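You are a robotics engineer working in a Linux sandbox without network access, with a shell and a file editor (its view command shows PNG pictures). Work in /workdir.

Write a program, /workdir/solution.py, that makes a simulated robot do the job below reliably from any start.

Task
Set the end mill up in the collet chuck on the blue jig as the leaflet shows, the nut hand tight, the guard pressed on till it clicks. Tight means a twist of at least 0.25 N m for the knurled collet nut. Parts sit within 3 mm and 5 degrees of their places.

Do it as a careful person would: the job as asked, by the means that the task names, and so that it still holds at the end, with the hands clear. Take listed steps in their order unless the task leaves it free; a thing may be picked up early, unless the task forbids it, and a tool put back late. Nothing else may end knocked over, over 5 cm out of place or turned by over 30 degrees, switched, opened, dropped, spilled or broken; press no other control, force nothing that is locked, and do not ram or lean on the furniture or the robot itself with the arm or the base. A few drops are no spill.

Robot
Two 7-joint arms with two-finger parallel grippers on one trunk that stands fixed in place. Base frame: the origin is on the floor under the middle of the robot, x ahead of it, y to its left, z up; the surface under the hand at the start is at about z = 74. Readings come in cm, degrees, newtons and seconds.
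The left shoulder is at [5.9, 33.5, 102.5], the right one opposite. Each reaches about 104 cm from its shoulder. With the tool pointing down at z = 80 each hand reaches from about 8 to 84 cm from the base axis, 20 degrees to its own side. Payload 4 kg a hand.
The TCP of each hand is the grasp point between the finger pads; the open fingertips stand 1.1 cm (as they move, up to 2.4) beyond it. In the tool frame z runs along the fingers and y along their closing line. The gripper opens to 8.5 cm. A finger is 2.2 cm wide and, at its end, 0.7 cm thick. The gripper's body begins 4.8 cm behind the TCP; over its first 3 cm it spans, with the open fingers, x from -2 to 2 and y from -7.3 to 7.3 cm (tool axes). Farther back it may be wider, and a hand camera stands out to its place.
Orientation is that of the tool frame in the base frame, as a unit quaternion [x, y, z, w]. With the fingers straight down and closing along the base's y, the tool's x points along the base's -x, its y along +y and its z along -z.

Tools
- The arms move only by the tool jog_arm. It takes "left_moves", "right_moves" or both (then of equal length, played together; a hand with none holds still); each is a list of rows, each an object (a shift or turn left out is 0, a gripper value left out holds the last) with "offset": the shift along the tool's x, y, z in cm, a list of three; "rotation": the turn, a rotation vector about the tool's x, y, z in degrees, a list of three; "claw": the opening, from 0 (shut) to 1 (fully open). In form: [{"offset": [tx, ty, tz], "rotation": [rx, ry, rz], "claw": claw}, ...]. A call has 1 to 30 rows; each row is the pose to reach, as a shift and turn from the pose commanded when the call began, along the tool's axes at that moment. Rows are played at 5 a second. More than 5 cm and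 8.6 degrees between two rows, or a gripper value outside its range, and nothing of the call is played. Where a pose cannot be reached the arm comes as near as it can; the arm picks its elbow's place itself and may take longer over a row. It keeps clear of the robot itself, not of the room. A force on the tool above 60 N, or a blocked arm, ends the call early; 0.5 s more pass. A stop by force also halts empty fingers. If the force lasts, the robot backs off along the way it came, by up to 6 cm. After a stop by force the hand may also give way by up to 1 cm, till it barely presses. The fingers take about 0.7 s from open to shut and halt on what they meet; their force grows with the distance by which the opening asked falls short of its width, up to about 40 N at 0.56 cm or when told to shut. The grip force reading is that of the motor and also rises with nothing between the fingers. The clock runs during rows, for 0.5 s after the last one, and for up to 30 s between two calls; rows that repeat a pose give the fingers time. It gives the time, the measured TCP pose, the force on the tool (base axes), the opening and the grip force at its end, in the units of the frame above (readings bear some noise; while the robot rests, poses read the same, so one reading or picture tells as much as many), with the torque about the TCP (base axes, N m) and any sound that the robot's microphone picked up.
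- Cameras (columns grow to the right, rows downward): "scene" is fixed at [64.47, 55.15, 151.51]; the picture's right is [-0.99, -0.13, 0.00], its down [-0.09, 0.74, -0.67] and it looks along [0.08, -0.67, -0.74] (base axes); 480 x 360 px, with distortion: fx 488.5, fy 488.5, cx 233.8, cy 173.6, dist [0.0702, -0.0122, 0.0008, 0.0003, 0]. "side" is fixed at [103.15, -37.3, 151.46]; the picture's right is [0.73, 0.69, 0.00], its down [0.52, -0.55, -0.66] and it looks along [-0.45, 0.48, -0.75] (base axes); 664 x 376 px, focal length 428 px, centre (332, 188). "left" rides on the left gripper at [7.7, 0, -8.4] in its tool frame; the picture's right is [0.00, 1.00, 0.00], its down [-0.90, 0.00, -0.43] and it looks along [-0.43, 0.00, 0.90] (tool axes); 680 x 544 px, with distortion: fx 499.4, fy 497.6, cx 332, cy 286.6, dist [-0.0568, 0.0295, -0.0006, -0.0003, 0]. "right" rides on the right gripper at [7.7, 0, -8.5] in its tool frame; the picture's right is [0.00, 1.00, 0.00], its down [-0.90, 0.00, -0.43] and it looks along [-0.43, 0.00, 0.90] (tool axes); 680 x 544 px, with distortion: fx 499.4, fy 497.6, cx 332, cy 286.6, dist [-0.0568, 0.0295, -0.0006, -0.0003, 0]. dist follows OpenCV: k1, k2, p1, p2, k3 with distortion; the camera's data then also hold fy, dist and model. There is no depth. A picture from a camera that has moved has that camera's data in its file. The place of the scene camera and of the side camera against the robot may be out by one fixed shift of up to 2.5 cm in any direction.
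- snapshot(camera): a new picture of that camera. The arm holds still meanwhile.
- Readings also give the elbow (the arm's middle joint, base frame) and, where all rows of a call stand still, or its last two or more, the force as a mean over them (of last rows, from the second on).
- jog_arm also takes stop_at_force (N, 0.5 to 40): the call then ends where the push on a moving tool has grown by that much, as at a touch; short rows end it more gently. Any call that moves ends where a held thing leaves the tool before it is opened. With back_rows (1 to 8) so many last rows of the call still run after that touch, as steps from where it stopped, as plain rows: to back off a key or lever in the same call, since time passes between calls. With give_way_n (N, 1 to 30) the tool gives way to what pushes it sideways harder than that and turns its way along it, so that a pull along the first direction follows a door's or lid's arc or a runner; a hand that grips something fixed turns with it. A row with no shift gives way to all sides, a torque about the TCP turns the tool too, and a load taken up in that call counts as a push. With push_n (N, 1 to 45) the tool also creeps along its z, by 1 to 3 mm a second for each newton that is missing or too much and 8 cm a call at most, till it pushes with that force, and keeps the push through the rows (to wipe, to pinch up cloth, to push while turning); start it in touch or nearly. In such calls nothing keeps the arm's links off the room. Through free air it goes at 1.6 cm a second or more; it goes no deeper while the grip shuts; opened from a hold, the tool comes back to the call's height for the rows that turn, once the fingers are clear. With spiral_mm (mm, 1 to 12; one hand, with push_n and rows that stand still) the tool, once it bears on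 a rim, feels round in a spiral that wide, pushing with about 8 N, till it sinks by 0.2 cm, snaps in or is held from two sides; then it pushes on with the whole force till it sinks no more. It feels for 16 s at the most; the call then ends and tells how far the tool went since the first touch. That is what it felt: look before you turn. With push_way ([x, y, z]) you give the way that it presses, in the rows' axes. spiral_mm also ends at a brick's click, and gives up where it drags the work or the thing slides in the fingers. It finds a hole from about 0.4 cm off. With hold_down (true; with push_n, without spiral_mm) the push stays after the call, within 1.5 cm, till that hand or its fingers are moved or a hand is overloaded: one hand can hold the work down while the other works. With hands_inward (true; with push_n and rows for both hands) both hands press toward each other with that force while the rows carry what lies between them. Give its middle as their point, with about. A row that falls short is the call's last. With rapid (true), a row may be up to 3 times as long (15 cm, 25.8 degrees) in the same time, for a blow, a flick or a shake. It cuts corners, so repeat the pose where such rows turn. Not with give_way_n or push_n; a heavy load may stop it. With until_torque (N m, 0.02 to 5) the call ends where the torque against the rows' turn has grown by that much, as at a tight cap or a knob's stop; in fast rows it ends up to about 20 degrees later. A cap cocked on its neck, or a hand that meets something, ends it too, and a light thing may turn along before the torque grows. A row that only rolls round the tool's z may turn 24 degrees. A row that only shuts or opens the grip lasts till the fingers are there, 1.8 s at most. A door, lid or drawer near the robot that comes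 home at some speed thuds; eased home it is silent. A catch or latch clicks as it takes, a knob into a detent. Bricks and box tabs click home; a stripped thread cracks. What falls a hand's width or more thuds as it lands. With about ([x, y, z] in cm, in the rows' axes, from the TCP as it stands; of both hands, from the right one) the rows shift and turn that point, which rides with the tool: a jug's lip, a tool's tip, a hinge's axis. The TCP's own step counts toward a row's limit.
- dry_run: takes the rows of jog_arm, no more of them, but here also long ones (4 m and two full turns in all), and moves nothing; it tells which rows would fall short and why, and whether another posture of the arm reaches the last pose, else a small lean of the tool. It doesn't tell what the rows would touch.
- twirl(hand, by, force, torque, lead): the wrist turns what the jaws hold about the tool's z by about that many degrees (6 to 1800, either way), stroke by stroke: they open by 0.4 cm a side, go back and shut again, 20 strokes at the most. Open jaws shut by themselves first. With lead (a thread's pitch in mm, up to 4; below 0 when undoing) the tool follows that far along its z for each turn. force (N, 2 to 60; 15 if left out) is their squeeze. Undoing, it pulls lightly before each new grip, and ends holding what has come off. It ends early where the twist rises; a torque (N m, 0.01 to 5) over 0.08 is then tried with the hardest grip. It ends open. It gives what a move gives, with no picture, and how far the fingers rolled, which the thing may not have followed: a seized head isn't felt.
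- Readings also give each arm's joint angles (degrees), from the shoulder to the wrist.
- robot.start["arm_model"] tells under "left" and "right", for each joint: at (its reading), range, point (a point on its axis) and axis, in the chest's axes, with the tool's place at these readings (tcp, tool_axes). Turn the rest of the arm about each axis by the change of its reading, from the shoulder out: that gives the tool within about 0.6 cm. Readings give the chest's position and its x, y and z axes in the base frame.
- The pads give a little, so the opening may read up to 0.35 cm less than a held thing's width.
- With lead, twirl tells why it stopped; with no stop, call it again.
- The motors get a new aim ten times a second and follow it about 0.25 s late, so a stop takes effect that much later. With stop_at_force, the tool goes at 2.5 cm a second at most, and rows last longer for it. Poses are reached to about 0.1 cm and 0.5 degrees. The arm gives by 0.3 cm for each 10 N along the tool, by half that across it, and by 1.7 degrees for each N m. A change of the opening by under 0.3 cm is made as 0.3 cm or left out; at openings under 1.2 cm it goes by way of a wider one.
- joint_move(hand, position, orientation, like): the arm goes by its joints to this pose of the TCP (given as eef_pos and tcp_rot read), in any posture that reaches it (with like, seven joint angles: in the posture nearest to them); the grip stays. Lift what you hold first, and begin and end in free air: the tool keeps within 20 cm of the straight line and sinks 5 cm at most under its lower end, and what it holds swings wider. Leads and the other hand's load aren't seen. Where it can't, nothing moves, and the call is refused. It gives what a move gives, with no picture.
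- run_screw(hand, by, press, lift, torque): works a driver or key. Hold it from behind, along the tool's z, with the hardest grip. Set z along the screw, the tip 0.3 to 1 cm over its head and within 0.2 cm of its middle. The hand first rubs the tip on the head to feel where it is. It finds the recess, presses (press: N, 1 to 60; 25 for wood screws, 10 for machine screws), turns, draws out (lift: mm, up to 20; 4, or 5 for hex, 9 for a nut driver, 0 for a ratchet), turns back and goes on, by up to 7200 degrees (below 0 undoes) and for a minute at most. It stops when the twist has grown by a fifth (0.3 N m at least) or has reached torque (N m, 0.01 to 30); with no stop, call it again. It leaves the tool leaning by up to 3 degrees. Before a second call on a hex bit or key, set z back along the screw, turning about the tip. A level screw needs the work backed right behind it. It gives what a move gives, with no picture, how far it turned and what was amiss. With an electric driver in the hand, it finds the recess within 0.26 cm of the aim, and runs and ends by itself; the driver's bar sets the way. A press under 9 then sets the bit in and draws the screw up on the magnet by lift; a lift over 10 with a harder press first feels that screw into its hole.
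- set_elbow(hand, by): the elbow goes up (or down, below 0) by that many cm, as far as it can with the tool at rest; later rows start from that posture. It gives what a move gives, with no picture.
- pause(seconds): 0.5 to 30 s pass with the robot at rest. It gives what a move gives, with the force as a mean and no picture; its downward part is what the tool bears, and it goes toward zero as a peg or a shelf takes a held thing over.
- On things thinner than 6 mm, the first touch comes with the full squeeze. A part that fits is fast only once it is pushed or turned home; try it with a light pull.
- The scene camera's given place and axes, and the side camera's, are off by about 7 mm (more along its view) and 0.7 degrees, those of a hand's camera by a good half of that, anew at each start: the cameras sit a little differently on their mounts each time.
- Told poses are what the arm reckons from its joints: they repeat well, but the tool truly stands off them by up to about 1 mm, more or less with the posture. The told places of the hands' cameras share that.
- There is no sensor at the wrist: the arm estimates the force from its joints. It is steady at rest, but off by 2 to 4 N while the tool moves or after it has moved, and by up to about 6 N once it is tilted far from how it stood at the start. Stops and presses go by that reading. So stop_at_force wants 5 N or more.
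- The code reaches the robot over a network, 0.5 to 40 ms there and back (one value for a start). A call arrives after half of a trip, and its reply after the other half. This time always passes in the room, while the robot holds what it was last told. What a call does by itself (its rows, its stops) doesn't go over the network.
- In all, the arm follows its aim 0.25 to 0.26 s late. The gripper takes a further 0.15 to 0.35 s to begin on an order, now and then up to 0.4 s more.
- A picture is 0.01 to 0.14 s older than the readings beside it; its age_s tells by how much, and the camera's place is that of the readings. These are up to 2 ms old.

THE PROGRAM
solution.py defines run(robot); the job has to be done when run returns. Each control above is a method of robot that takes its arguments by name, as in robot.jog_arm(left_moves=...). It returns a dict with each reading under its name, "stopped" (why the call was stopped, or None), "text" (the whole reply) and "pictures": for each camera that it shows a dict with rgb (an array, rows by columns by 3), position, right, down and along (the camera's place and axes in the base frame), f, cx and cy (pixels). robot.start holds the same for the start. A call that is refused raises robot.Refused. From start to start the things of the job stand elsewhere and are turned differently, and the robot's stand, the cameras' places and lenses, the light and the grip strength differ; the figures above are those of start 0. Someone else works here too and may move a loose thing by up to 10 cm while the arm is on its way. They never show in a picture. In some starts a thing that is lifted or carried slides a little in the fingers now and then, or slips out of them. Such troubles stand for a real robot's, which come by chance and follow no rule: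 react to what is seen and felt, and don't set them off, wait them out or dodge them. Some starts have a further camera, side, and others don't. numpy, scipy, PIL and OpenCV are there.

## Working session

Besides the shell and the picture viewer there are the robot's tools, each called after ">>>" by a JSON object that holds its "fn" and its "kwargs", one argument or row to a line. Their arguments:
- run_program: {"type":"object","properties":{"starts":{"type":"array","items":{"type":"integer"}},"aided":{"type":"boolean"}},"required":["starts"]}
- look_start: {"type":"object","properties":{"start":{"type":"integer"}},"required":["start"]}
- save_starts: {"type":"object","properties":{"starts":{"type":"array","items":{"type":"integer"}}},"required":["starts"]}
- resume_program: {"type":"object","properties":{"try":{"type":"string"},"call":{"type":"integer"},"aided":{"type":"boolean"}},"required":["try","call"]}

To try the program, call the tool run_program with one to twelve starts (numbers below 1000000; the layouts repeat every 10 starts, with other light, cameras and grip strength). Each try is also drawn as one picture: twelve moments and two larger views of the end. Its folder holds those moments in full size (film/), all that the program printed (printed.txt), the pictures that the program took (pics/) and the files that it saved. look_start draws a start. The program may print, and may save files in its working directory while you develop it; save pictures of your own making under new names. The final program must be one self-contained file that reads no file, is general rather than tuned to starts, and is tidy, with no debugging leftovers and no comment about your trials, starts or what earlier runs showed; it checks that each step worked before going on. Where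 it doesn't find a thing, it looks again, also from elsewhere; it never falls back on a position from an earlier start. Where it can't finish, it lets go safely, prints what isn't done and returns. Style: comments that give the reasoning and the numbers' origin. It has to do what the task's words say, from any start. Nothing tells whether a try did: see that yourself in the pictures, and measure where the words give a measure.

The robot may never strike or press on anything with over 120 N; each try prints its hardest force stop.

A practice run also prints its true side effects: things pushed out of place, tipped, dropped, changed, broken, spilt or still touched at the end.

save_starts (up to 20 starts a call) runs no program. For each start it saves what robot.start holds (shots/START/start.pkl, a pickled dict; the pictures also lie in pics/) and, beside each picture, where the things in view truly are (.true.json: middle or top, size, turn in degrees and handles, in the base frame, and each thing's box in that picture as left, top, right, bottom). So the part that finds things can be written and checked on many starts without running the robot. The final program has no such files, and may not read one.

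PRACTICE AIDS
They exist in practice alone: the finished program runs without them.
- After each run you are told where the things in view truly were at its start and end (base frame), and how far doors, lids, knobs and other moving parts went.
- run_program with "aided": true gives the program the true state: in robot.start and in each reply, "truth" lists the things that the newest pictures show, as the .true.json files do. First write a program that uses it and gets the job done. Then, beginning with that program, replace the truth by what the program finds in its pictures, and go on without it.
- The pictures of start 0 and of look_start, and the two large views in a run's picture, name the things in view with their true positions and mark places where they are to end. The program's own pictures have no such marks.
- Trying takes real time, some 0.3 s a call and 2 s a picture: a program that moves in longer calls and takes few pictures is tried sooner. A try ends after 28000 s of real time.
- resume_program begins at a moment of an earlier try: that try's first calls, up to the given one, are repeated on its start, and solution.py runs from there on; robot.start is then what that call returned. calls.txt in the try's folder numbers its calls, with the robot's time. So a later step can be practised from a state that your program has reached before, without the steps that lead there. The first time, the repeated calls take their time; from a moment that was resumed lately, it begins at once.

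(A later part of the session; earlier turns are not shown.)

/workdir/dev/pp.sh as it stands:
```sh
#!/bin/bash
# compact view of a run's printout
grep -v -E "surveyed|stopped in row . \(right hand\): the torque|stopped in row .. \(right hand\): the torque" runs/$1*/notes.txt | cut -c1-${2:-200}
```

```bash
cd /workdir && sed -n 330,620p src/60_job.py; cat dev/hook.py; cat dev/dv.py; cat /tmp/l2.py; cat /tmp/s3.py
```

```text
                goal = (frame(spots[merit.argmax()] * (1, 1, 0), rotation(bearing * UP)) @ resting(part.shape, part.lying)
                        @ frame(axes=rotation(-heading * UP)))
                # With its top toward the robot it is easiest to take.
                yield Plan(cost + self.awkwardness(arm, part, goal @ inverse(pose) @ grip) + (wrap(bearing - 180) / 90) ** 2,
                           arm, grip, goal)

    def plan(self, part):
        """The easiest way to take the part and set it in or, failing that, to lay it down better."""
        pose = self.things[part.name].pose
        ways = [pose]
        if part.name == "collet" and abs(pose[2, 2]) < 0.9:     # either end may go on top
            ways.append(flipped(part.shape, pose))
        for plans in (self.plans_to_seat, self.plans_to_lay):
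            best, way = min(((plan, way) for way in ways for plan in plans(part, way)),
                            key=lambda pair: pair[0].cost, default=(None, None))
            if best and np.isfinite(best.cost):
                self.things[part.name] = Body(part.shape, way)
                note("plan", best.cost, best.arm.side, heading_of(best.grip[:3, 2]), best.grip, "then", best.goal @ inverse(way) @ best.grip)
                return best
        self.forget(part.name)
        raise Trouble(f"there is no room to take the {part.name}")

    # ----------------------------------------------------------------------- picking

    def pick(self, part):
        """Takes the part; gives the arm, the part's pose in its tool frame and the pose that it is bound for."""
        _, arm, grip, _ = self.plan(part)
        self.go(arm.other, self.post(arm.other))
        view = self.look_from(arm, shifted(grip, max(12, TABLE + 17 - grip[2, 3]) * UP))
        self.take_stock(view)
        self.measure(view, part, 1.5 if part.name in self.racked else 0.5)
        _, arm, grip, goal = self.plan(part)
        before = self.things[part.name].pose
        held = inverse(grip) @ before
        # The fingers stop a little over its highest point for a last look: someone may have moved it.
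        over = max(apply(before, part.shape.skin)[:, 2].max() + 2 - apply(grip, hand_shape(part.width).skin)[:, 2].min(), 3)
        arm.open(part.width + PLAY)
        self.go(arm, shifted(grip, max(over, arm.pose[2, 3] - grip[2, 3]) * UP))
        arm.move(shifted(grip, over * UP), 1, stop_at_force=TOUCH)
        self.measure(arm.look(), part, 0.4)
        grip = shifted(grip, (self.things[part.name].pose - before)[:3, 3] * (1, 1, 0))
        arm.move(shifted(grip, (over - 1) * UP))
        arm.move(grip, step=0.4, stop_at_force=TOUCH)
        self.forget(part.name)
        self.racked.discard(part.name)
        if apart(arm.pose, grip)[0] > 0.5:
            self.shunned.append(grip)
            raise Trouble(f"the hand touched something on its way to the {part.name}")
        arm.open(0)
        note(part.name, "gap", arm.gap)
        if abs(arm.gap - part.width) > 0.35:
            arm.open(part.width + PLAY)
            raise Trouble(f"the jaws missed the {part.name}")
        self.load = Load(arm, part, arm.pose)
        if before[2, 2] < 0.9:      # held off its middle it may swing down, so it is turned only where there is room for that
            arm.move(shifted(arm.pose, (TABLE + 14 + part.length - arm.pose[2, 3]) * UP), 2)
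            self.check_hold()
        return arm, held, goal

    def check_hold(self):
        if self.load and self.load.arm.gap < self.load.part.width - 0.45:
            (arm, part, _), self.load = self.load, None
            self.last_seen[part.name] = arm.pose
            note(part.name, "slipped", arm.pose)
            raise Trouble(f"the {part.name} slipped out of the fingers")

    def let_go(self):
        (arm, part, _), self.load = self.load, None
        arm.open(part.width + PLAY)
        self.last_seen[part.name] = arm.pose

    def set_down(self, tool, load):
        """Lowers what is held to a tool pose, or till it touches, and lets go of it."""
        arm = self.load.arm
        self.go(arm, shifted(tool, (self.load.part.length + 1) * UP), load)
        arm.move(tool, 0.4, stop_at_force=TOUCH)
        self.let_go()

    def lay_down(self, part, held, goal):
        tool = goal @ inverse(held)
        lowest = min(apply(goal, part.shape.skin)[:, 2].min(), apply(tool, hand_shape(part.width).skin)[:, 2].min())
        self.set_down(shifted(tool, (TABLE + 0.15 - lowest) * UP), Body(part.shape, held))

    def put_back(self):
        """Takes a part that is still in the fingers back to where it came from."""
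        if self.load:
            self.rig.call("pause", seconds=0.5)
            self.check_hold()
            _, part, origin = self.load
            self.set_down(origin, Body(part.shape, inverse(origin) @ self.last_seen[part.name]))

    # ----------------------------------------------------------------------- placing

    def chuck_views(self, arm, hiding):
        """Both hands' views of the chuck, each set right by the jig in it."""
        return [register(each.look(), self.things["jig"], self.others("jig") + hiding) for each in (arm, arm.other)]

    def sight(self, arm, part, held):
        """Measures how the part lies in the fingers, where it may have slid or swung."""
        views = self.chuck_views(arm, [Body(part.shape, arm.pose @ held)])
        tool, others = views[0].hands[0].pose, self.others()
        # The flat jaws keep its axis in the plane between them.
        held = turned(held, swing_to(held[:3, 2], held[:3, 2] * (1, 0, 1)), pads(part))
        pose = tool @ shifted(held, (0, -held[1, 3], 0))
        across, axis = np.cross(tool[:3, 1], pose[:3, 2]), pose[:3, 2]
        about = frame(apply(tool, pads(part)), np.column_stack([across, tool[:3, 1], axis]))
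        for swing, slide in ((12, 1.2), (60, 2.4)):
            poses = [turned(pose, turn * tool[:3, 1], about[:3, 3]) for turn in steps(swing, 1.5)]
            found, _ = search(views, part.shape, poses, grid((axis, slide, 0.1), (across, slide / 2, 0.1)), others)
            found, score = refine(views, Body(part.shape, respin(views[0], part.shape, found, others, 12)), others,
                                  [0.3, 0.04, 0.3, 0.3, 3, 0.01], about)
            note(part.name, "held", score, found, apply(found, -part.length * UP), "expected", apply(pose, -part.length * UP))
            if score > max(part.least, 0.35):
                return inverse(arm.pose) @ found
        raise Trouble(f"the {part.name} is not to be made out in the fingers")

    def lower(self, held, way):
        """Lowers what is held through some poses till it touches; gives how far it is then above the last one."""
        arm = self.load.arm
        for pose in way:
            if arm.move(pose @ inverse(held), 0.25, stop_at_force=TOUCH)["stopped"]:
                break
        self.check_hold()
        note(self.load.part.name, "lowered", arm.pose @ held, "to go", (arm.pose @ held - way[-1])[:3, 3], arm.read("ft_force"))
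        return (arm.pose @ held - way[-1])[2, 3]

    def insert(self, arm, part, held, seat):
        """Carries the part over the chuck, lines it up by sight and lowers it in."""
        mouth = self.things[part.into].pose[:3, 3] + 9.8 * UP * (part.into == "jig")     # the jig's keys are its top
        hover = frame(mouth + (part.length + 2) * UP, seat[:3, :3])
        # The collet goes in deeper than the fingers can follow; it drops the rest.
        end = shifted(seat, (0.7 if part.name == "collet" else -0.1) * UP)
        # The way halts just before the mouth and the seat, so that the arm meets them on its aim.
        way = [shifted(hover, -1.5 * UP), shifted(end, 1.6 * UP), end]
        self.go(arm, hover @ inverse(held), Body(part.shape, held))
        self.go(arm.other, self.post(arm.other))
        misses = 0
        for _ in range(12):
            self.check_hold()
            held = self.sight(arm, part, held)
            if not np.isfinite(self.awkwardness(arm, part, shifted(seat, 0.7 * UP) @ inverse(held))):
                raise Trouble(f"the {part.name} hangs askew in the fingers")
            distance, angle = apart(arm.pose @ held, hover)
            if distance < 0.4 and angle < 4:
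                # The narrowest mouth, the collet's, catches the mill from 0.13 cm off. If the part
                # lands on the rim twice, the next tries go round the aim by about that much.
                short = self.lower(held, [shifted(pose, 0.15 * level(137 * misses) * (misses > 1)) for pose in way])
                # The slots take the keys within 1.5 degrees; else the holder stays on a key's bevel.
                for spin in (2.5, -2.5, 5, -5):
                    if part.name == "holder" and 0.45 < short < 1.6:
                        spun = end @ frame(axes=rotation(spin * UP))
                        arm.move(shifted(spun, 1.6 * UP) @ inverse(held))
                        short = self.lower(held, [spun])
                if short < (1.6 if part.name == "holder" else 0.45):
                    return self.let_go()
                misses += 1
            arm.move(hover @ inverse(held), 1.5)
        self.shunned.append(arm.pose)
        raise Trouble(f"the {part.name} does not go in")

    def inspect(self, arm, part, sunk=0.0, over=0.28):
        """Looks for the part in the chuck from two sides, notes it if it is there, and tells whether it sits right."""
        seat = shifted(self.seat(part), -sunk * UP)
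        self.go(arm, viewpoint(seat[:3, 3] - UP, 21, tool_axes(-25 * arm.outward, 55)))
        self.go(arm.other, self.post(arm.other))
        arm.open(OPEN)
        pose, score = self.fit(self.chuck_views(arm, [Body(part.shape, seat)]), part, seat, 0.4, (-0.6, 4))
        off = pose[:3, 3] - seat[:3, 3]
        note(part.name, "inspected", score, pose, off)
        if score < part.least:
            return False
        self.things[part.name] = Body(part.shape, pose)
        # The task allows 0.3 cm and 5 degrees.
        right = abs(off).max() < 0.28 and off[2] < over and pose[2, 2] > np.cos(np.radians(4))
        if right and part.name not in self.placed:
            self.placed.append(part.name)
        return right

    def install(self, part):
        arm, held, goal = self.pick(part)
        if goal[2, 2] < 0.9:
            return self.lay_down(part, held, goal)
        self.insert(arm, part, held, goal)
        if not self.inspect(arm, part):
            raise Trouble(f"the {part.name} does not sit right")

    def tighten(self, nut):
        """Screws the nut down in quarter turns about its own axis, till it resists."""
        arm, seat = self.rig.right, shifted(self.seat(nut), -0.3 * UP)
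        gone = firm = 0

        def grip(heading, sink=0.0):
            return shifted(frame(seat[:3, 3]) @ grip_on(nut, heading, 28), -sink * UP)

        self.go(arm.other, self.post(arm.other))
        self.go(arm, shifted(grip(30), 9 * UP))
        arm.open(nut.width + 1.4)
        if arm.move(grip(30), 0.5, stop_at_force=TOUCH)["stopped"]:
            raise Trouble("the hand touched something on its way to the nut")
        # It is down after three turns: twelve strokes. A weak grip may then slip without the twist
        # being felt; the pads hold about 0.02 N m for each newton, so from 13 N on that is tight too.
        for _ in range(24):
            arm.move(grip(75))
            arm.open(0)
            squeeze = float(arm.read("gripper_force"))
            if abs(arm.gap - nut.width) > 0.35 or squeeze < 13:
                arm.open(nut.width + 1.4)
                raise Trouble("the jaws do not hold the nut")
            # The twist is estimated from the joints, to within 0.25 N m; so twice the twist needed
            # is asked for, if the grip is up to that. The thread draws 0.15 cm in a turn.
            reply = arm.play([grip(75 - turn, 0.15 * turn / 360) for turn in range(6, 91, 6)],
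                             until_torque=np.clip(squeeze / 65, 0.35, 0.5))
            gone += 75 - heading_of(arm.pose[:3, 2])
            firm += gone > 1080 and "torque" in (reply["stopped"] or "")
            note("stroke", gone, bool(reply["stopped"]), heading_of(arm.pose[:3, 2]), arm.read("moment")[2], arm.gap, squeeze, arm.read("ft_force"))
            arm.open(nut.width + 1.4)
            if firm == 3:
                break
        arm.move(grip(30))
        # Its thread has drawn it down by 0.45 cm, or it has only jammed on top.
        self.tight = self.inspect(arm, nut, 0.45, 0.15)
        if not self.tight:
            raise Trouble("the nut has not come tight")
        self.rig.clicks = 0             # the next one is the guard's

    def press(self, guard):
        """Presses on the guard with the shut fingertips, harder each time, till it clicks."""
        arm, top, axes = self.rig.right, self.things["guard"].pose[:3, 3], tool_axes(25, 25)
        touch = frame(top - axes @ (-0.8, 0, finger_reach(0)), axes)        # the tips' lower edge on its middle
        self.go(arm, shifted(touch, 3 * UP))
        arm.open(0)
        for force in (20, 27, 34):      # push fits take 6 to 30 N
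            arm.move(shifted(touch, 0.6 * UP))
            arm.move(shifted(touch, -1.8 * UP), 0.15, stop_at_force=force)
            note("guard", "pressed", arm.pose[:3, 3] - touch[:3, 3], arm.read("ft_force"))
            if self.rig.clicks:
                break
        arm.move(shifted(touch, 3 * UP))
        self.clicked = self.inspect(arm, guard) and self.rig.clicks > 0
        if not self.clicked:
            raise Trouble("the guard has not clicked home")

    def steps_left(self):
        """What is still to do, in the leaflet's order: each step in words, how often it may fail, and the means to it."""
        if not self.calibrated:
            yield "find the jig", 3, self.get_bearings
        for part in PARTS:
            if part.name not in self.things:
                yield f"find the {part.name}", 4, functools.partial(self.locate, part)
            if part.name not in self.placed:
                yield f"put the {part.name} in place", 12, functools.partial(self.install, part)
            if part.name == "nut" and not self.tight:
                yield "tighten the nut", 4, functools.partial(self.tighten, part)
            if part.name == "guard" and not self.clicked:
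                yield "press the guard on", 3, functools.partial(self.press, part)


def attempt(words, *acts):
    """Does the acts in turn; tells whether they worked out, and prints why if not."""
    try:
        for act in acts:
            act()
    except Trouble as trouble:
        print(f"To {words}: {trouble}.")
        return False
    return True


def run(robot):
    job, setbacks = Job(robot), Counter()
    for _ in range(80):                 # without a mishap it takes eight steps
        words, patience, act = next(job.steps_left(), (None, 0, None))
        if setbacks[words] >= patience:
            break
        setbacks[words] += not attempt(words, job.put_back, act)
    attempt("put down what is held", job.put_back)
    if job.load:
        job.let_go()
    for arm in job.rig.arms:
        attempt("clear the hands", functools.partial(job.park, arm))
    left = [words for words, _, _ in job.steps_left()]
    print("Not done: " + ", ".join(left) + "." if left else "Done.")

# ---- development hook (not part of the final program)
import pickle, traceback
np.set_printoptions(suppress=True, precision=2, linewidth=200)
import builtins
_NOTES = open('notes.txt', 'w')
def jot(*a, **k): builtins.print(*a, file=_NOTES, flush=True)
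def print(*a, **k): jot('**', *a); builtins.print(f'[{len(TAP.log)-1}]', *a)
class Tap:
    def __init__(s, robot):
        s._r = robot; s.Refused = robot.Refused; s.start = robot.start; s.log = [('start', {}, robot.start)]; s.truth = {}; s.states = {}
        s._t(robot.start)
    def _t(s, rep):
        T = rep.get('truth')
        if T:
            for t in (T['things'] if isinstance(T, dict) else T): s.truth[t['name'].split()[-1]] = t
    def __getattr__(s, name):
        def f(**kw):
            try: rep = getattr(s._r, name)(**kw)
            except s.Refused as e:
                s.log.append((name, kw, {'refused': str(e)})); jot('   >> REFUSED', name, e); raise
            s.log.append((name, kw, rep)); s._t(rep); s.states[len(s.log)-1] = state()
            extra = [l.split('; the commanded')[0] for l in rep['text'].split('\n') if l and not l.startswith(('left_', 'right_', 'time_s', 'chest', 'left joints', 'right joints', 'stops so far'))]
            if extra and name != 'snapshot': jot('   >>', len(s.log) - 1, extra)
            return rep
        return f
    def save(s):
        out = []
        for n, kw, rep in s.log:
            rep = dict(rep)
            if n == 'snapshot' or n == 'start':
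                rep['pictures'] = {k: dict(v, rgb=cv2.imencode('.png', np.asarray(v['rgb']))[1]) for k, v in rep['pictures'].items()}
            out.append((n, kw, rep))
        pickle.dump(out, open('log.pkl', 'wb')); pickle.dump(s.states, open('states.pkl', 'wb'))
import time as _time
_t0 = _time.time()
def note(*w):
    def f(x):
        if isinstance(x, np.ndarray) and x.shape == (4, 4):
            return f"@{x[:3,3]} yaw {heading_of(x[:3,0]):.1f} axis {np.degrees(x[:2,2]).round(1) if x[2,2] > .9 else x[:3,2]}"
        return f"{x:.2f}" if isinstance(x, (float, np.floating)) else str(x)
    T = [TAP.truth[k] for k in w[:2] if isinstance(k, str) and k in TAP.truth]
    jot(f"[{len(TAP.log)-1} {_time.time()-_t0:.0f}s]", *map(f, w), *[f"  T {t['centre']} {t['yaw']} {t['tilt']} {t['foot_top_z']}" for t in T], flush=True)
JOB = None
_init = Job.__init__
def _new(self, robot):
    global JOB
    _init(self, robot); JOB = self
    if globals().get('RESUME'): restore(self, *RESUME)
Job.__init__ = _new
def state():
    if JOB is None: return None
    d = {k: (v.copy() if hasattr(v, 'copy') else v) for k, v in JOB.__dict__.items() if k not in ('rig', 'things', 'load') and not callable(v)}
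    return d, {k: b.pose for k, b in JOB.things.items()}, [a.mount for a in JOB.rig.arms]
def restore(job, n, call):
    import glob
    d, things, mounts = pickle.load(open(f'/workdir/runs/{n}/states.pkl', 'rb'))[call]
    job.__dict__.update(d); job.things = {k: Body(globals()[k.upper()], p) for k, p in things.items()}
    for a, m in zip(job.rig.arms, mounts): a.mount = m
_run = run
def run(robot):
    global TAP
    if 'arm_model' not in robot.start: robot.start['arm_model'] = pickle.load(open('/workdir/shots/0/start.pkl', 'rb'))['arm_model']
    TAP = Tap(robot)
    if 'left_eef_pos' not in robot.start: TAP.start = dict(robot.pause(seconds=0.5), arm_model=robot.start['arm_model'])
    try: _run(TAP)
    finally: TAP.save()
"""offline views + overlays"""
from rl import *
from lib import *
import lib,time
class FA:
    def __init__(s,side): s.side=side; s.mount=np.eye(4)
ARMS={'left':FA('left'),'right':FA('right')}
def hands(r): return [Body(hand_shape(round(r[s+'_finger_gap'],2)),frame(r[s+'_eef_pos'],Rotation.from_quat(r[s+'_tcp_rot']).as_matrix())) for s in('left','right')]
def mk(L,i):
    side=L[i][1]['camera']; v=View(pic(L,i),side,hands(reading(L,i))[::1 if side=='left' else -1]); v.pose=v.told@ARMS[v.side].mount; v.i=i; return v
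def overlay(v,bodies,others=(),size=None,sc=3,mid=None,text=''):
    P=[v.outline(b,[o for o in list(others)+list(bodies) if o is not b]) for b in bodies]
    px=np.concatenate([v.project(p[0]) for p in P]); nm=np.concatenate([p[1] for p in P]); ag=v.agreement(px,nm)
    if mid is None: mid=(px.real.min()+px.real.max())/2+1j*(px.imag.min()+px.imag.max())/2 if len(px) else 340+270j
    if size is None: size=max(np.ptp(px.real),np.ptp(px.imag))+30 if len(px) else 400; sc=480/size
    W=int(size*sc); M=np.array([[sc,0,W/2-sc*mid.real],[0,sc,W/2-sc*mid.imag]])
    im=cv2.warpAffine(v.rgb,M,(W,W),flags=cv2.INTER_CUBIC); im=np.clip(255*(np.maximum(im,0)/255)**.75,0,255).astype(np.uint8)
    for p,a in zip(px,ag):
        q=M@[p.real,p.imag,1]; cv2.circle(im,(int(q[0]*16),int(q[1]*16)),16,(0,255,0) if a>.4 else (255,0,0),-1,cv2.LINE_AA,4)
    if getattr(v,'pose')[2,1]>0.3: im=im[::-1,::-1].copy()
    cv2.putText(im,f"{getattr(v,'i','')} {text}",(3,14),0,0.5,(255,255,0),1); return im
def showmount():
    for a in ARMS.values(): print(a.side,a.mount[:3,3],turn_of(a.mount[:3,:3]))

def cal(L,idx):
    for a in ARMS.values(): a.mount=np.eye(4)
    V=[mk(L,i) for i in idx]; jig,m=calibrate(V,frame((73.3,2.2,74)))
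    for k in m: ARMS[k].mount=m[k]
    print('jig',jig[:3,3],heading_of(jig[:3,0]),np.array([scores([v],Body(JIG,jig),[])[0] for v in V]),np.array([scores([v],Body(v.hands[0].shape,shifted(v.hands[0].pose,v.pose[:3,3]-(v.told@m[v.side])[:3,3])),[])[0] for v in V])); showmount(); return jig
def calc(n,idx=None):
    import os
    L=loadlog(n); f=f'/tmp/cal{n}.pkl'
    if idx is not None or not os.path.exists(f):
        jig=cal(L,idx); pickle.dump((jig,{k:a.mount for k,a in ARMS.items()}),open(f,'wb'))
    jig,m=pickle.load(open(f,'rb'))
    for k in m: ARMS[k].mount=m[k]
    return L,jig
class FakeRobot:
    class Refused(Exception): pass
    def __init__(s,start): s.start=start
def jobat(n,i,L=None):
    """the Job as it stood at call i of a logged run"""
    L=L or loadlog(n); job=Job(FakeRobot(L[0][2])); job.rig.reading=reading(L,i)
    d,things,mounts=pickle.load(open(path(n)+'/states.pkl','rb'))[i]
    job.__dict__.update(d); job.things={k:Body(getattr(lib,k.upper()),p) for k,p in things.items()}
    for a,m in zip(job.rig.arms,mounts): a.mount=m; ARMS[a.side].mount=m
    return L,job
from dv import *
import lib
lib.note=lambda *w: print(*[f"@{x[:3,3]} {np.degrees(x[:2,2])}" if getattr(x,'shape',0)==(4,4) else x for x in w])
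L,job=jobat('runs/023_start6',86)
for idx,reach in (((83,86),12),((83,86,92),2)):
    t=time.time(); F=job.candidates([mk(L,i) for i in idx],PARTS[1],np.array([71.3,-19.7]) if reach>2 else np.array([71.7,-20.9]),reach); print(time.time()-t)
from dv import *
run=sys.argv[1]; c=np.array(eval(sys.argv[2])); S=int(sys.argv[4]); ims=[]
L=loadlog('runs/'+run); idx=[i for i in eval(sys.argv[3]) if L[i][0]=='snapshot']
L,job=jobat('runs/'+run,idx[0],L)
for k in idx:
    v=mk(L,k); px=v.project(c)
    M=np.array([[480/S,0,240-480/S*px.real],[0,480/S,240-480/S*px.imag]])
    im=cv2.warpAffine(v.rgb,M,(480,480),flags=cv2.INTER_CUBIC); im=np.clip(255*(np.maximum(im,0)/255)**.75,0,255).astype(np.uint8)
    if v.pose[2,1]>0.3: im=im[::-1,::-1].copy()
    cv2.putText(im,f"{k} {v.side}",(3,14),0,0.5,(255,255,0),1); ims.append(im)
tile(ims,4,'/tmp/a.png')
```

```bash
cd /workdir && dev/pp.sh 026_start20 170 | head -90; ./py /tmp/s3.py 026_start20 '(68.5,-7.4,75)' 'range(78,112)' 260
```

```text
[34 91s] calibrated [0.86 0.83 0.88 0.87 0.82 0.8  0.86 0.84] @[73.06  1.99 73.93] yaw -0.1 axis [ 0. -0.] [-0.01  0.25  0.27  0.26  0.31  0.19] [ 0.13 -0.19 -0.32  0.37 
[34 103s] plan 5.28 left 30.00 @[74.52 21.14 88.11] yaw 30.0 axis [ 0.37  0.21 -0.91] then @[72.78  2.48 87.95] yaw -60.1 axis [ 0.21 -0.37 -0.91]
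[36 115s] stand measured 0.88 @[74.92 21.26 73.97] yaw 29.0 axis [-0. -0.]   T [74.9, 21.2, 78.4] -61.0 0 [74.0, 82.8]
[36 118s] holder measured 0.75 @[74.91 21.23 87.98] yaw -25.3 axis [-0.2 -0.2]   T [74.9, 21.2, 81.8] -26.0 0 [75.7, 88.0]
[36 125s] plan 4.78 left 5.16 @[74.34 21.18 87.99] yaw 4.6 axis [ 0.42  0.04 -0.9 ] then @[72.78  2.48 87.95] yaw -60.1 axis [ 0.21 -0.37 -0.91]
[40 131s] stand measured 0.90 @[74.92 21.23 73.95] yaw 29.1 axis [-0. -0.]   T [74.9, 21.2, 78.4] -61.0 0 [74.0, 82.8]
[40 134s] holder measured 0.81 @[74.91 21.2  87.98] yaw -25.9 axis [ 0.1 -0.3]   T [74.9, 21.2, 81.8] -26.0 0 [75.7, 88.0]
[43 137s] holder gap 3.00   T [74.9, 21.2, 81.8] -26.0 0 [75.7, 88.0]
[49 147s] holder held 0.73 @[73.    1.91 97.5 ] yaw -95.1 axis [-0.1 -0. ] [73.01  1.92 85.2 ] expected [73.01  1.93 85.52]   T [73.0, 1.9, 91.3] -94.0 0 [85.1, 97.4]
[52 150s] holder held 0.73 @[73.07  2.05 98.07] yaw -89.7 axis [0.  0.6] [73.07  1.93 85.77] expected [73.08  1.95 85.8 ]   T [73.0, 2.0, 91.9] -90.0 0 [85.7, 98.0]
[55 157s] holder lowered @[73.07  1.98 88.1 ] yaw -90.1 axis [0.1 0.3] to go [ 0.01 -0.01  0.26] [ 0.  -0.4 -1.4]   T [73.0, 2.0, 81.9] -90.0 0 [75.7, 88.0]
[62 166s] holder inspected 0.67 @[73.09  1.98 88.05] yaw -89.6 axis [-0.1  0.1] [ 0.03 -0.    0.12]   T [73.0, 2.0, 81.8] -90.0 0 [75.7, 88.0]
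[62 174s] plan 10.54 right -20.00 @[ 67.78 -11.1   80.14] yaw -20.0 axis [ 0.4  -0.14 -0.91] then @[72.79  1.46 90.11] yaw 59.9 axis [ 0.21  0.37 -0.91]
[69 191s] block measured 0.94 @[ 69.52 -17.48  73.9 ] yaw -83.1 axis [0. 0.]   T [69.5, -17.4, 75.3] -83.0 0 [74.0, 76.6]
[69 191s] collet measured 0.76 @[ 68.77 -11.53  79.11] yaw -0.0 axis [0. 0.]   T [68.7, -11.5, 77.3] -83.0 0 [75.4, 79.2]
[69 198s] plan 10.51 right -20.03 @[ 68.2  -11.33  80.28] yaw -20.0 axis [ 0.4  -0.14 -0.91] then @[72.79  1.46 90.11] yaw 59.9 axis [ 0.21  0.37 -0.91]
[73 203s] block measured 0.94 @[ 69.55 -17.43  73.98] yaw -83.1 axis [0. 0.]   T [69.5, -17.4, 75.3] -83.0 0 [74.0, 76.6]
[73 203s] collet measured 0.70 @[ 68.79 -11.46  79.17] yaw 0.0 axis [-0.  0.]   T [68.7, -11.5, 77.3] -83.0 0 [75.4, 79.2]
[76 205s] collet gap 2.00   T [68.8, -11.4, 77.3] -83.0 1 [75.4, 79.2]
   >> 78 ['heard: thud', 'stopped (right hand): the held thing left the tool']
[78 212s] collet slipped @[70.39 -3.94 98.5 ] yaw 26.6 axis [ 0.38  0.19 -0.91]   T [67.8, -6.2, 75.0] 124.0 90 [73.7, 76.3]
** To put the collet in place: the collet slipped out of the fingers.
[84 244s] collet candidate 0.64 [ 90.81 -10.69  74.99] [0.2  0.98 0.  ]   T [68.5, -7.4, 75.0] -59.0 90 [73.6, 76.4]
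[84 244s] collet candidate 0.29 [ 68.47 -10.68  76.95] [-0.33  0.73  0.6 ]   T [68.5, -7.4, 75.0] -59.0 90 [73.6, 76.4]
[84 244s] collet candidate 0.26 [ 68.85 -10.73  78.44] [0. 0. 1.]   T [68.5, -7.4, 75.0] -59.0 90 [73.6, 76.4]
[91 289s] collet candidate 0.33 [93.48  3.1  75.01] [0.18 0.98 0.  ]   T [68.5, -7.4, 75.0] -59.0 90 [73.6, 76.4]
[91 289s] collet candidate 0.31 [96.18 -4.61 74.99] [ 0.28  0.96 -0.  ]   T [68.5, -7.4, 75.0] -59.0 90 [73.6, 76.4]
[91 289s] collet candidate 0.28 [ 68.87 -11.52  77.32] [-0.16 -0.48  0.86]   T [68.5, -7.4, 75.0] -59.0 90 [73.6, 76.4]
[98 325s] collet candidate 0.48 [68.51 -7.42 74.81] [0.86 0.5  0.11]   T [68.5, -7.4, 75.0] -59.0 90 [73.6, 76.4]
[98 325s] collet candidate 0.46 [68.56 -7.41 75.02] [ 0.86  0.5  -0.  ]   T [68.5, -7.4, 75.0] -59.0 90 [73.6, 76.4]
[98 325s] collet candidate 0.33 [ 70.25 -24.56  78.18] [-0.11  0.91  0.4 ]   T [68.5, -7.4, 75.0] -59.0 90 [73.6, 76.4]
[108 350s] collet candidate 0.15 [69.84 -7.73 75.92] [ 0. -0. -1.]   T [68.5, -7.4, 75.0] -59.0 90 [73.6, 76.4]
[108 350s] collet candidate 0.15 [69.84 -7.73 75.92] [-0.  0.  1.]   T [68.5, -7.4, 75.0] -59.0 90 [73.6, 76.4]
[118 371s] collet candidate 0.15 [69.8  -7.57 75.9 ] [ 0. -0. -1.]   T [68.5, -7.4, 75.0] -59.0 90 [73.6, 76.4]
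[118 371s] collet candidate 0.15 [69.8  -7.57 75.9 ] [-0.  0.  1.]   T [68.5, -7.4, 75.0] -59.0 90 [73.6, 76.4]
[124 396s] collet candidate 0.61 [68.58 -7.44 75.03] [0.86 0.51 0.  ]   T [68.5, -7.4, 75.0] -59.0 90 [73.6, 76.4]
[124 396s] collet candidate 0.56 [68.58 -7.44 75.04] [0.87 0.5  0.03]   T [68.5, -7.4, 75.0] -59.0 90 [73.6, 76.4]
[124 396s] collet candidate 0.35 [74.04 16.12 75.02] [0.88 0.48 0.  ]   T [68.5, -7.4, 75.0] -59.0 90 [73.6, 76.4]
[134 418s] collet candidate 0.14 [69.89 -7.81 75.95] [ 0. -0. -1.]   T [68.5, -7.4, 75.0] -59.0 90 [73.6, 76.4]
[134 418s] collet candidate 0.13 [69.76 -7.56 75.9 ] [-0.  0.  1.]   T [68.5, -7.4, 75.0] -59.0 90 [73.6, 76.4]
[144 443s] collet candidate 0.15 [69.85 -7.79 75.94] [-0.  0.  1.]   T [68.5, -7.4, 75.0] -59.0 90 [73.6, 76.4]
[144 443s] collet candidate 0.15 [69.86 -7.79 75.94] [ 0. -0. -1.]   T [68.5, -7.4, 75.0] -59.0 90 [73.6, 76.4]
[149 460s] collet candidate 0.59 [68.44 -7.28 75.04] [ 0.86  0.51 -0.  ]   T [68.5, -7.4, 75.0] -59.0 90 [73.6, 76.4]
[149 460s] collet candidate 0.56 [68.46 -7.31 75.03] [ 0.88  0.47 -0.  ]   T [68.5, -7.4, 75.0] -59.0 90 [73.6, 76.4]
[149 460s] collet candidate 0.41 [69.6   6.34 76.23] [-0.01  1.   -0.03]   T [68.5, -7.4, 75.0] -59.0 90 [73.6, 76.4]
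[159 485s] collet candidate 0.12 [69.82 -7.61 75.9 ] [-0. -0. -1.]   T [68.5, -7.4, 75.0] -59.0 90 [73.6, 76.4]
[159 485s] collet candidate 0.12 [69.83 -7.61 75.9 ] [ 0. -0.  1.]   T [68.5, -7.4, 75.0] -59.0 90 [73.6, 76.4]
[169 508s] collet candidate 0.13 [69.86 -7.67 75.93] [ 0. -0. -1.]   T [68.5, -7.4, 75.0] -59.0 90 [73.6, 76.4]
[169 508s] collet candidate 0.12 [69.85 -7.67 75.93] [-0.  0.  1.]   T [68.5, -7.4, 75.0] -59.0 90 [73.6, 76.4]
[175 532s] collet candidate 0.36 [ 69.04 -12.28  78.44] [ 0.37 -0.63  0.68]   T [68.5, -7.4, 75.0] -59.0 90 [73.6, 76.4]
[175 532s] collet candidate 0.34 [ 68.99 -11.71  77.78] [-0.24  0.64 -0.73]   T [68.5, -7.4, 75.0] -59.0 90 [73.6, 76.4]
[175 532s] collet candidate 0.24 [ 94.38 -15.79  75.03] [-0.22  0.98  0.  ]   T [68.5, -7.4, 75.0] -59.0 90 [73.6, 76.4]
[185 562s] collet candidate 0.21 [ 68.68 -11.55  78.44] [-0. -0. -1.]   T [68.5, -7.4, 75.0] -59.0 90 [73.6, 76.4]
[185 562s] collet candidate 0.21 [ 68.68 -11.55  78.44] [0. 0. 1.]   T [68.5, -7.4, 75.0] -59.0 90 [73.6, 76.4]
[185 562s] collet candidate 0.14 [ 69.06 -10.86  77.61] [0.18 0.48 0.86]   T [68.5, -7.4, 75.0] -59.0 90 [73.6, 76.4]
[195 591s] collet candidate 0.21 [ 68.68 -11.51  78.44] [ 0. -0.  1.]   T [68.5, -7.4, 75.0] -59.0 90 [73.6, 76.4]
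[195 591s] collet candidate 0.21 [ 68.68 -11.5   78.44] [-0.  0. -1.]   T [68.5, -7.4, 75.0] -59.0 90 [73.6, 76.4]
[195 591s] collet candidate 0.11 [ 68.77 -11.47  77.19] [-0.02  0.02  1.  ]   T [68.5, -7.4, 75.0] -59.0 90 [73.6, 76.4]
[201 612s] collet candidate 0.35 [ 67.75 -13.34  79.15] [-0.21 -0.35  0.91]   T [68.5, -7.4, 75.0] -59.0 90 [73.6, 76.4]
[201 612s] collet candidate 0.16 [ 68.85 -24.78  78.47] [ 0.  0. -1.]   T [68.5, -7.4, 75.0] -59.0 90 [73.6, 76.4]
[201 612s] collet candidate 0.16 [ 68.85 -24.78  78.47] [-0. -0.  1.]   T [68.5, -7.4, 75.0] -59.0 90 [73.6, 76.4]
[211 635s] collet candidate 0.23 [ 68.78 -11.55  77.22] [-0.01  0.01  1.  ]   T [68.5, -7.4, 75.0] -59.0 90 [73.6, 76.4]
[211 635s] collet candidate 0.19 [ 68.65 -11.66  78.47] [ 0.  0. -1.]   T [68.5, -7.4, 75.0] -59.0 90 [73.6, 76.4]
[211 635s] collet candidate 0.19 [ 68.65 -11.66  78.47] [-0. -0.  1.]   T [68.5, -7.4, 75.0] -59.0 90 [73.6, 76.4]
[217 652s] collet candidate 0.57 [78.89 20.51 78.51] [ 0.88  0.48 -0.02]   T [68.5, -7.4, 75.0] -59.0 90 [73.6, 76.4]
[217 652s] collet candidate 0.55 [79.3  19.64 75.  ] [ 0.88  0.48 -0.  ]   T [68.5, -7.4, 75.0] -59.0 90 [73.6, 76.4]
[217 652s] collet candidate 0.11 [73.47 27.58 75.88] [-0. -0. -1.]   T [68.5, -7.4, 75.0] -59.0 90 [73.6, 76.4]
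[228 671s] collet candidate 0.17 [78.54 22.44 76.69] [ 0. -0.  1.]   T [68.5, -7.4, 75.0] -59.0 90 [73.6, 76.4]
[228 671s] collet candidate 0.17 [78.53 22.43 76.69] [-0.  0. -1.]   T [68.5, -7.4, 75.0] -59.0 90 [73.6, 76.4]
   >> 235 ['left hand out of reach, approached as far as the arm can: row 12 (row 12: joint 7 at its end (1 is at the shoulder); short by 0.7 cm and 5.0 degrees)']
   >> 236 ['left hand out of reach, approached as far as the arm can: row 1 (row 1: joint 7 at its end (1 is at the shoulder); short by 0.9 cm and 6.0 degrees)']
   >> 239 ['left hand out of reach, approached as far as the arm can: row 1 (row 1: joint 7 at its end (1 is at the shoulder); short by 1.0 cm and 6.0 degrees)']
   >> 240 ['left hand out of reach, approached as far as the arm can: row 1 (row 1: joint 7 at its end (1 is at the shoulder); short by 1.0 cm and 6.0 degrees)']
   >> 241 ['left hand out of reach, approached as far as the arm can: row 1 (row 1: joint 7 at its end (1 is at the shoulder); short by 1.8 cm and 0.0 degrees)']
[244 704s] collet candidate 0.10 [79.2  20.58 76.7 ] [-0.  0. -1.]   T [68.5, -7.4, 75.0] -59.0 90 [73.6, 76.4]
[244 704s] collet candidate 0.10 [79.2  20.58 76.7 ] [ 0. -0.  1.]   T [68.5, -7.4, 75.0] -59.0 90 [73.6, 76.4]
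[250 718s] collet candidate 0.19 [69.99 22.22 74.99] [-0.48  0.88 -0.  ]   T [68.5, -7.4, 75.0] -59.0 90 [73.6, 76.4]
[250 718s] collet candidate 0.11 [49.84 43.72 75.89] [-0. -0.  1.]   T [68.5, -7.4, 75.0] -59.0 90 [73.6, 76.4]
[250 718s] collet candidate 0.11 [49.84 43.72 75.89] [ 0.  0. -1.]   T [68.5, -7.4, 75.0] -59.0 90 [73.6, 76.4]
** To find the collet: the collet is not to be seen.
[255 737s] collet candidate 0.63 [ 90.84 -10.71  74.99] [ 0.2   0.98 -0.  ]   T [68.5, -7.4, 75.0] -59.0 90 [73.6, 76.4]
[255 737s] collet candidate 0.41 [ 68.13 -11.3   77.7 ] [0.99 0.11 0.06]   T [68.5, -7.4, 75.0] -59.0 90 [73.6, 76.4]
[255 737s] collet candidate 0.32 [ 68.8  -11.34  78.41] [0.01 0.32 0.95]   T [68.5, -7.4, 75.0] -59.0 90 [73.6, 76.4]
[267 769s] collet candidate 0.25 [ 68.76 -10.79  77.81] [-0.    0.59  0.81]   T [68.5, -7.4, 75.0] -59.0 90 [73.6, 76.4]
[267 769s] collet candidate 0.24 [ 68.7  -11.65  77.46] [-0.05 -0.01  1.  ]   T [68.5, -7.4, 75.0] -59.0 90 [73.6, 76.4]
[267 769s] collet candidate 0.23 [ 68.6  -11.64  78.49] [ 0. -0. -1.]   T [68.5, -7.4, 75.0] -59.0 90 [73.6, 76.4]
[273 791s] collet candidate 0.33 [96.16 -4.62 74.99] [ 0.27  0.96 -0.  ]   T [68.5, -7.4, 75.0] -59.0 90 [73.6, 76.4]
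[273 791s] collet candidate 0.31 [93.53  3.27 75.02] [0.23 0.97 0.  ]   T [68.5, -7.4, 75.0] -59.0 90 [73.6, 76.4]
[273 791s] collet candidate 0.28 [ 68.72 -11.93  77.99] [-0.09 -0.38  0.92]   T [68.5, -7.4, 75.0] -59.0 90 [73.6, 76.4]
[279 816s] collet candidate 0.34 [ 67.96 -11.57  77.13] [0.99 0.04 0.1 ]   T [68.5, -7.4, 75.0] -59.0 90 [73.6, 76.4]
```

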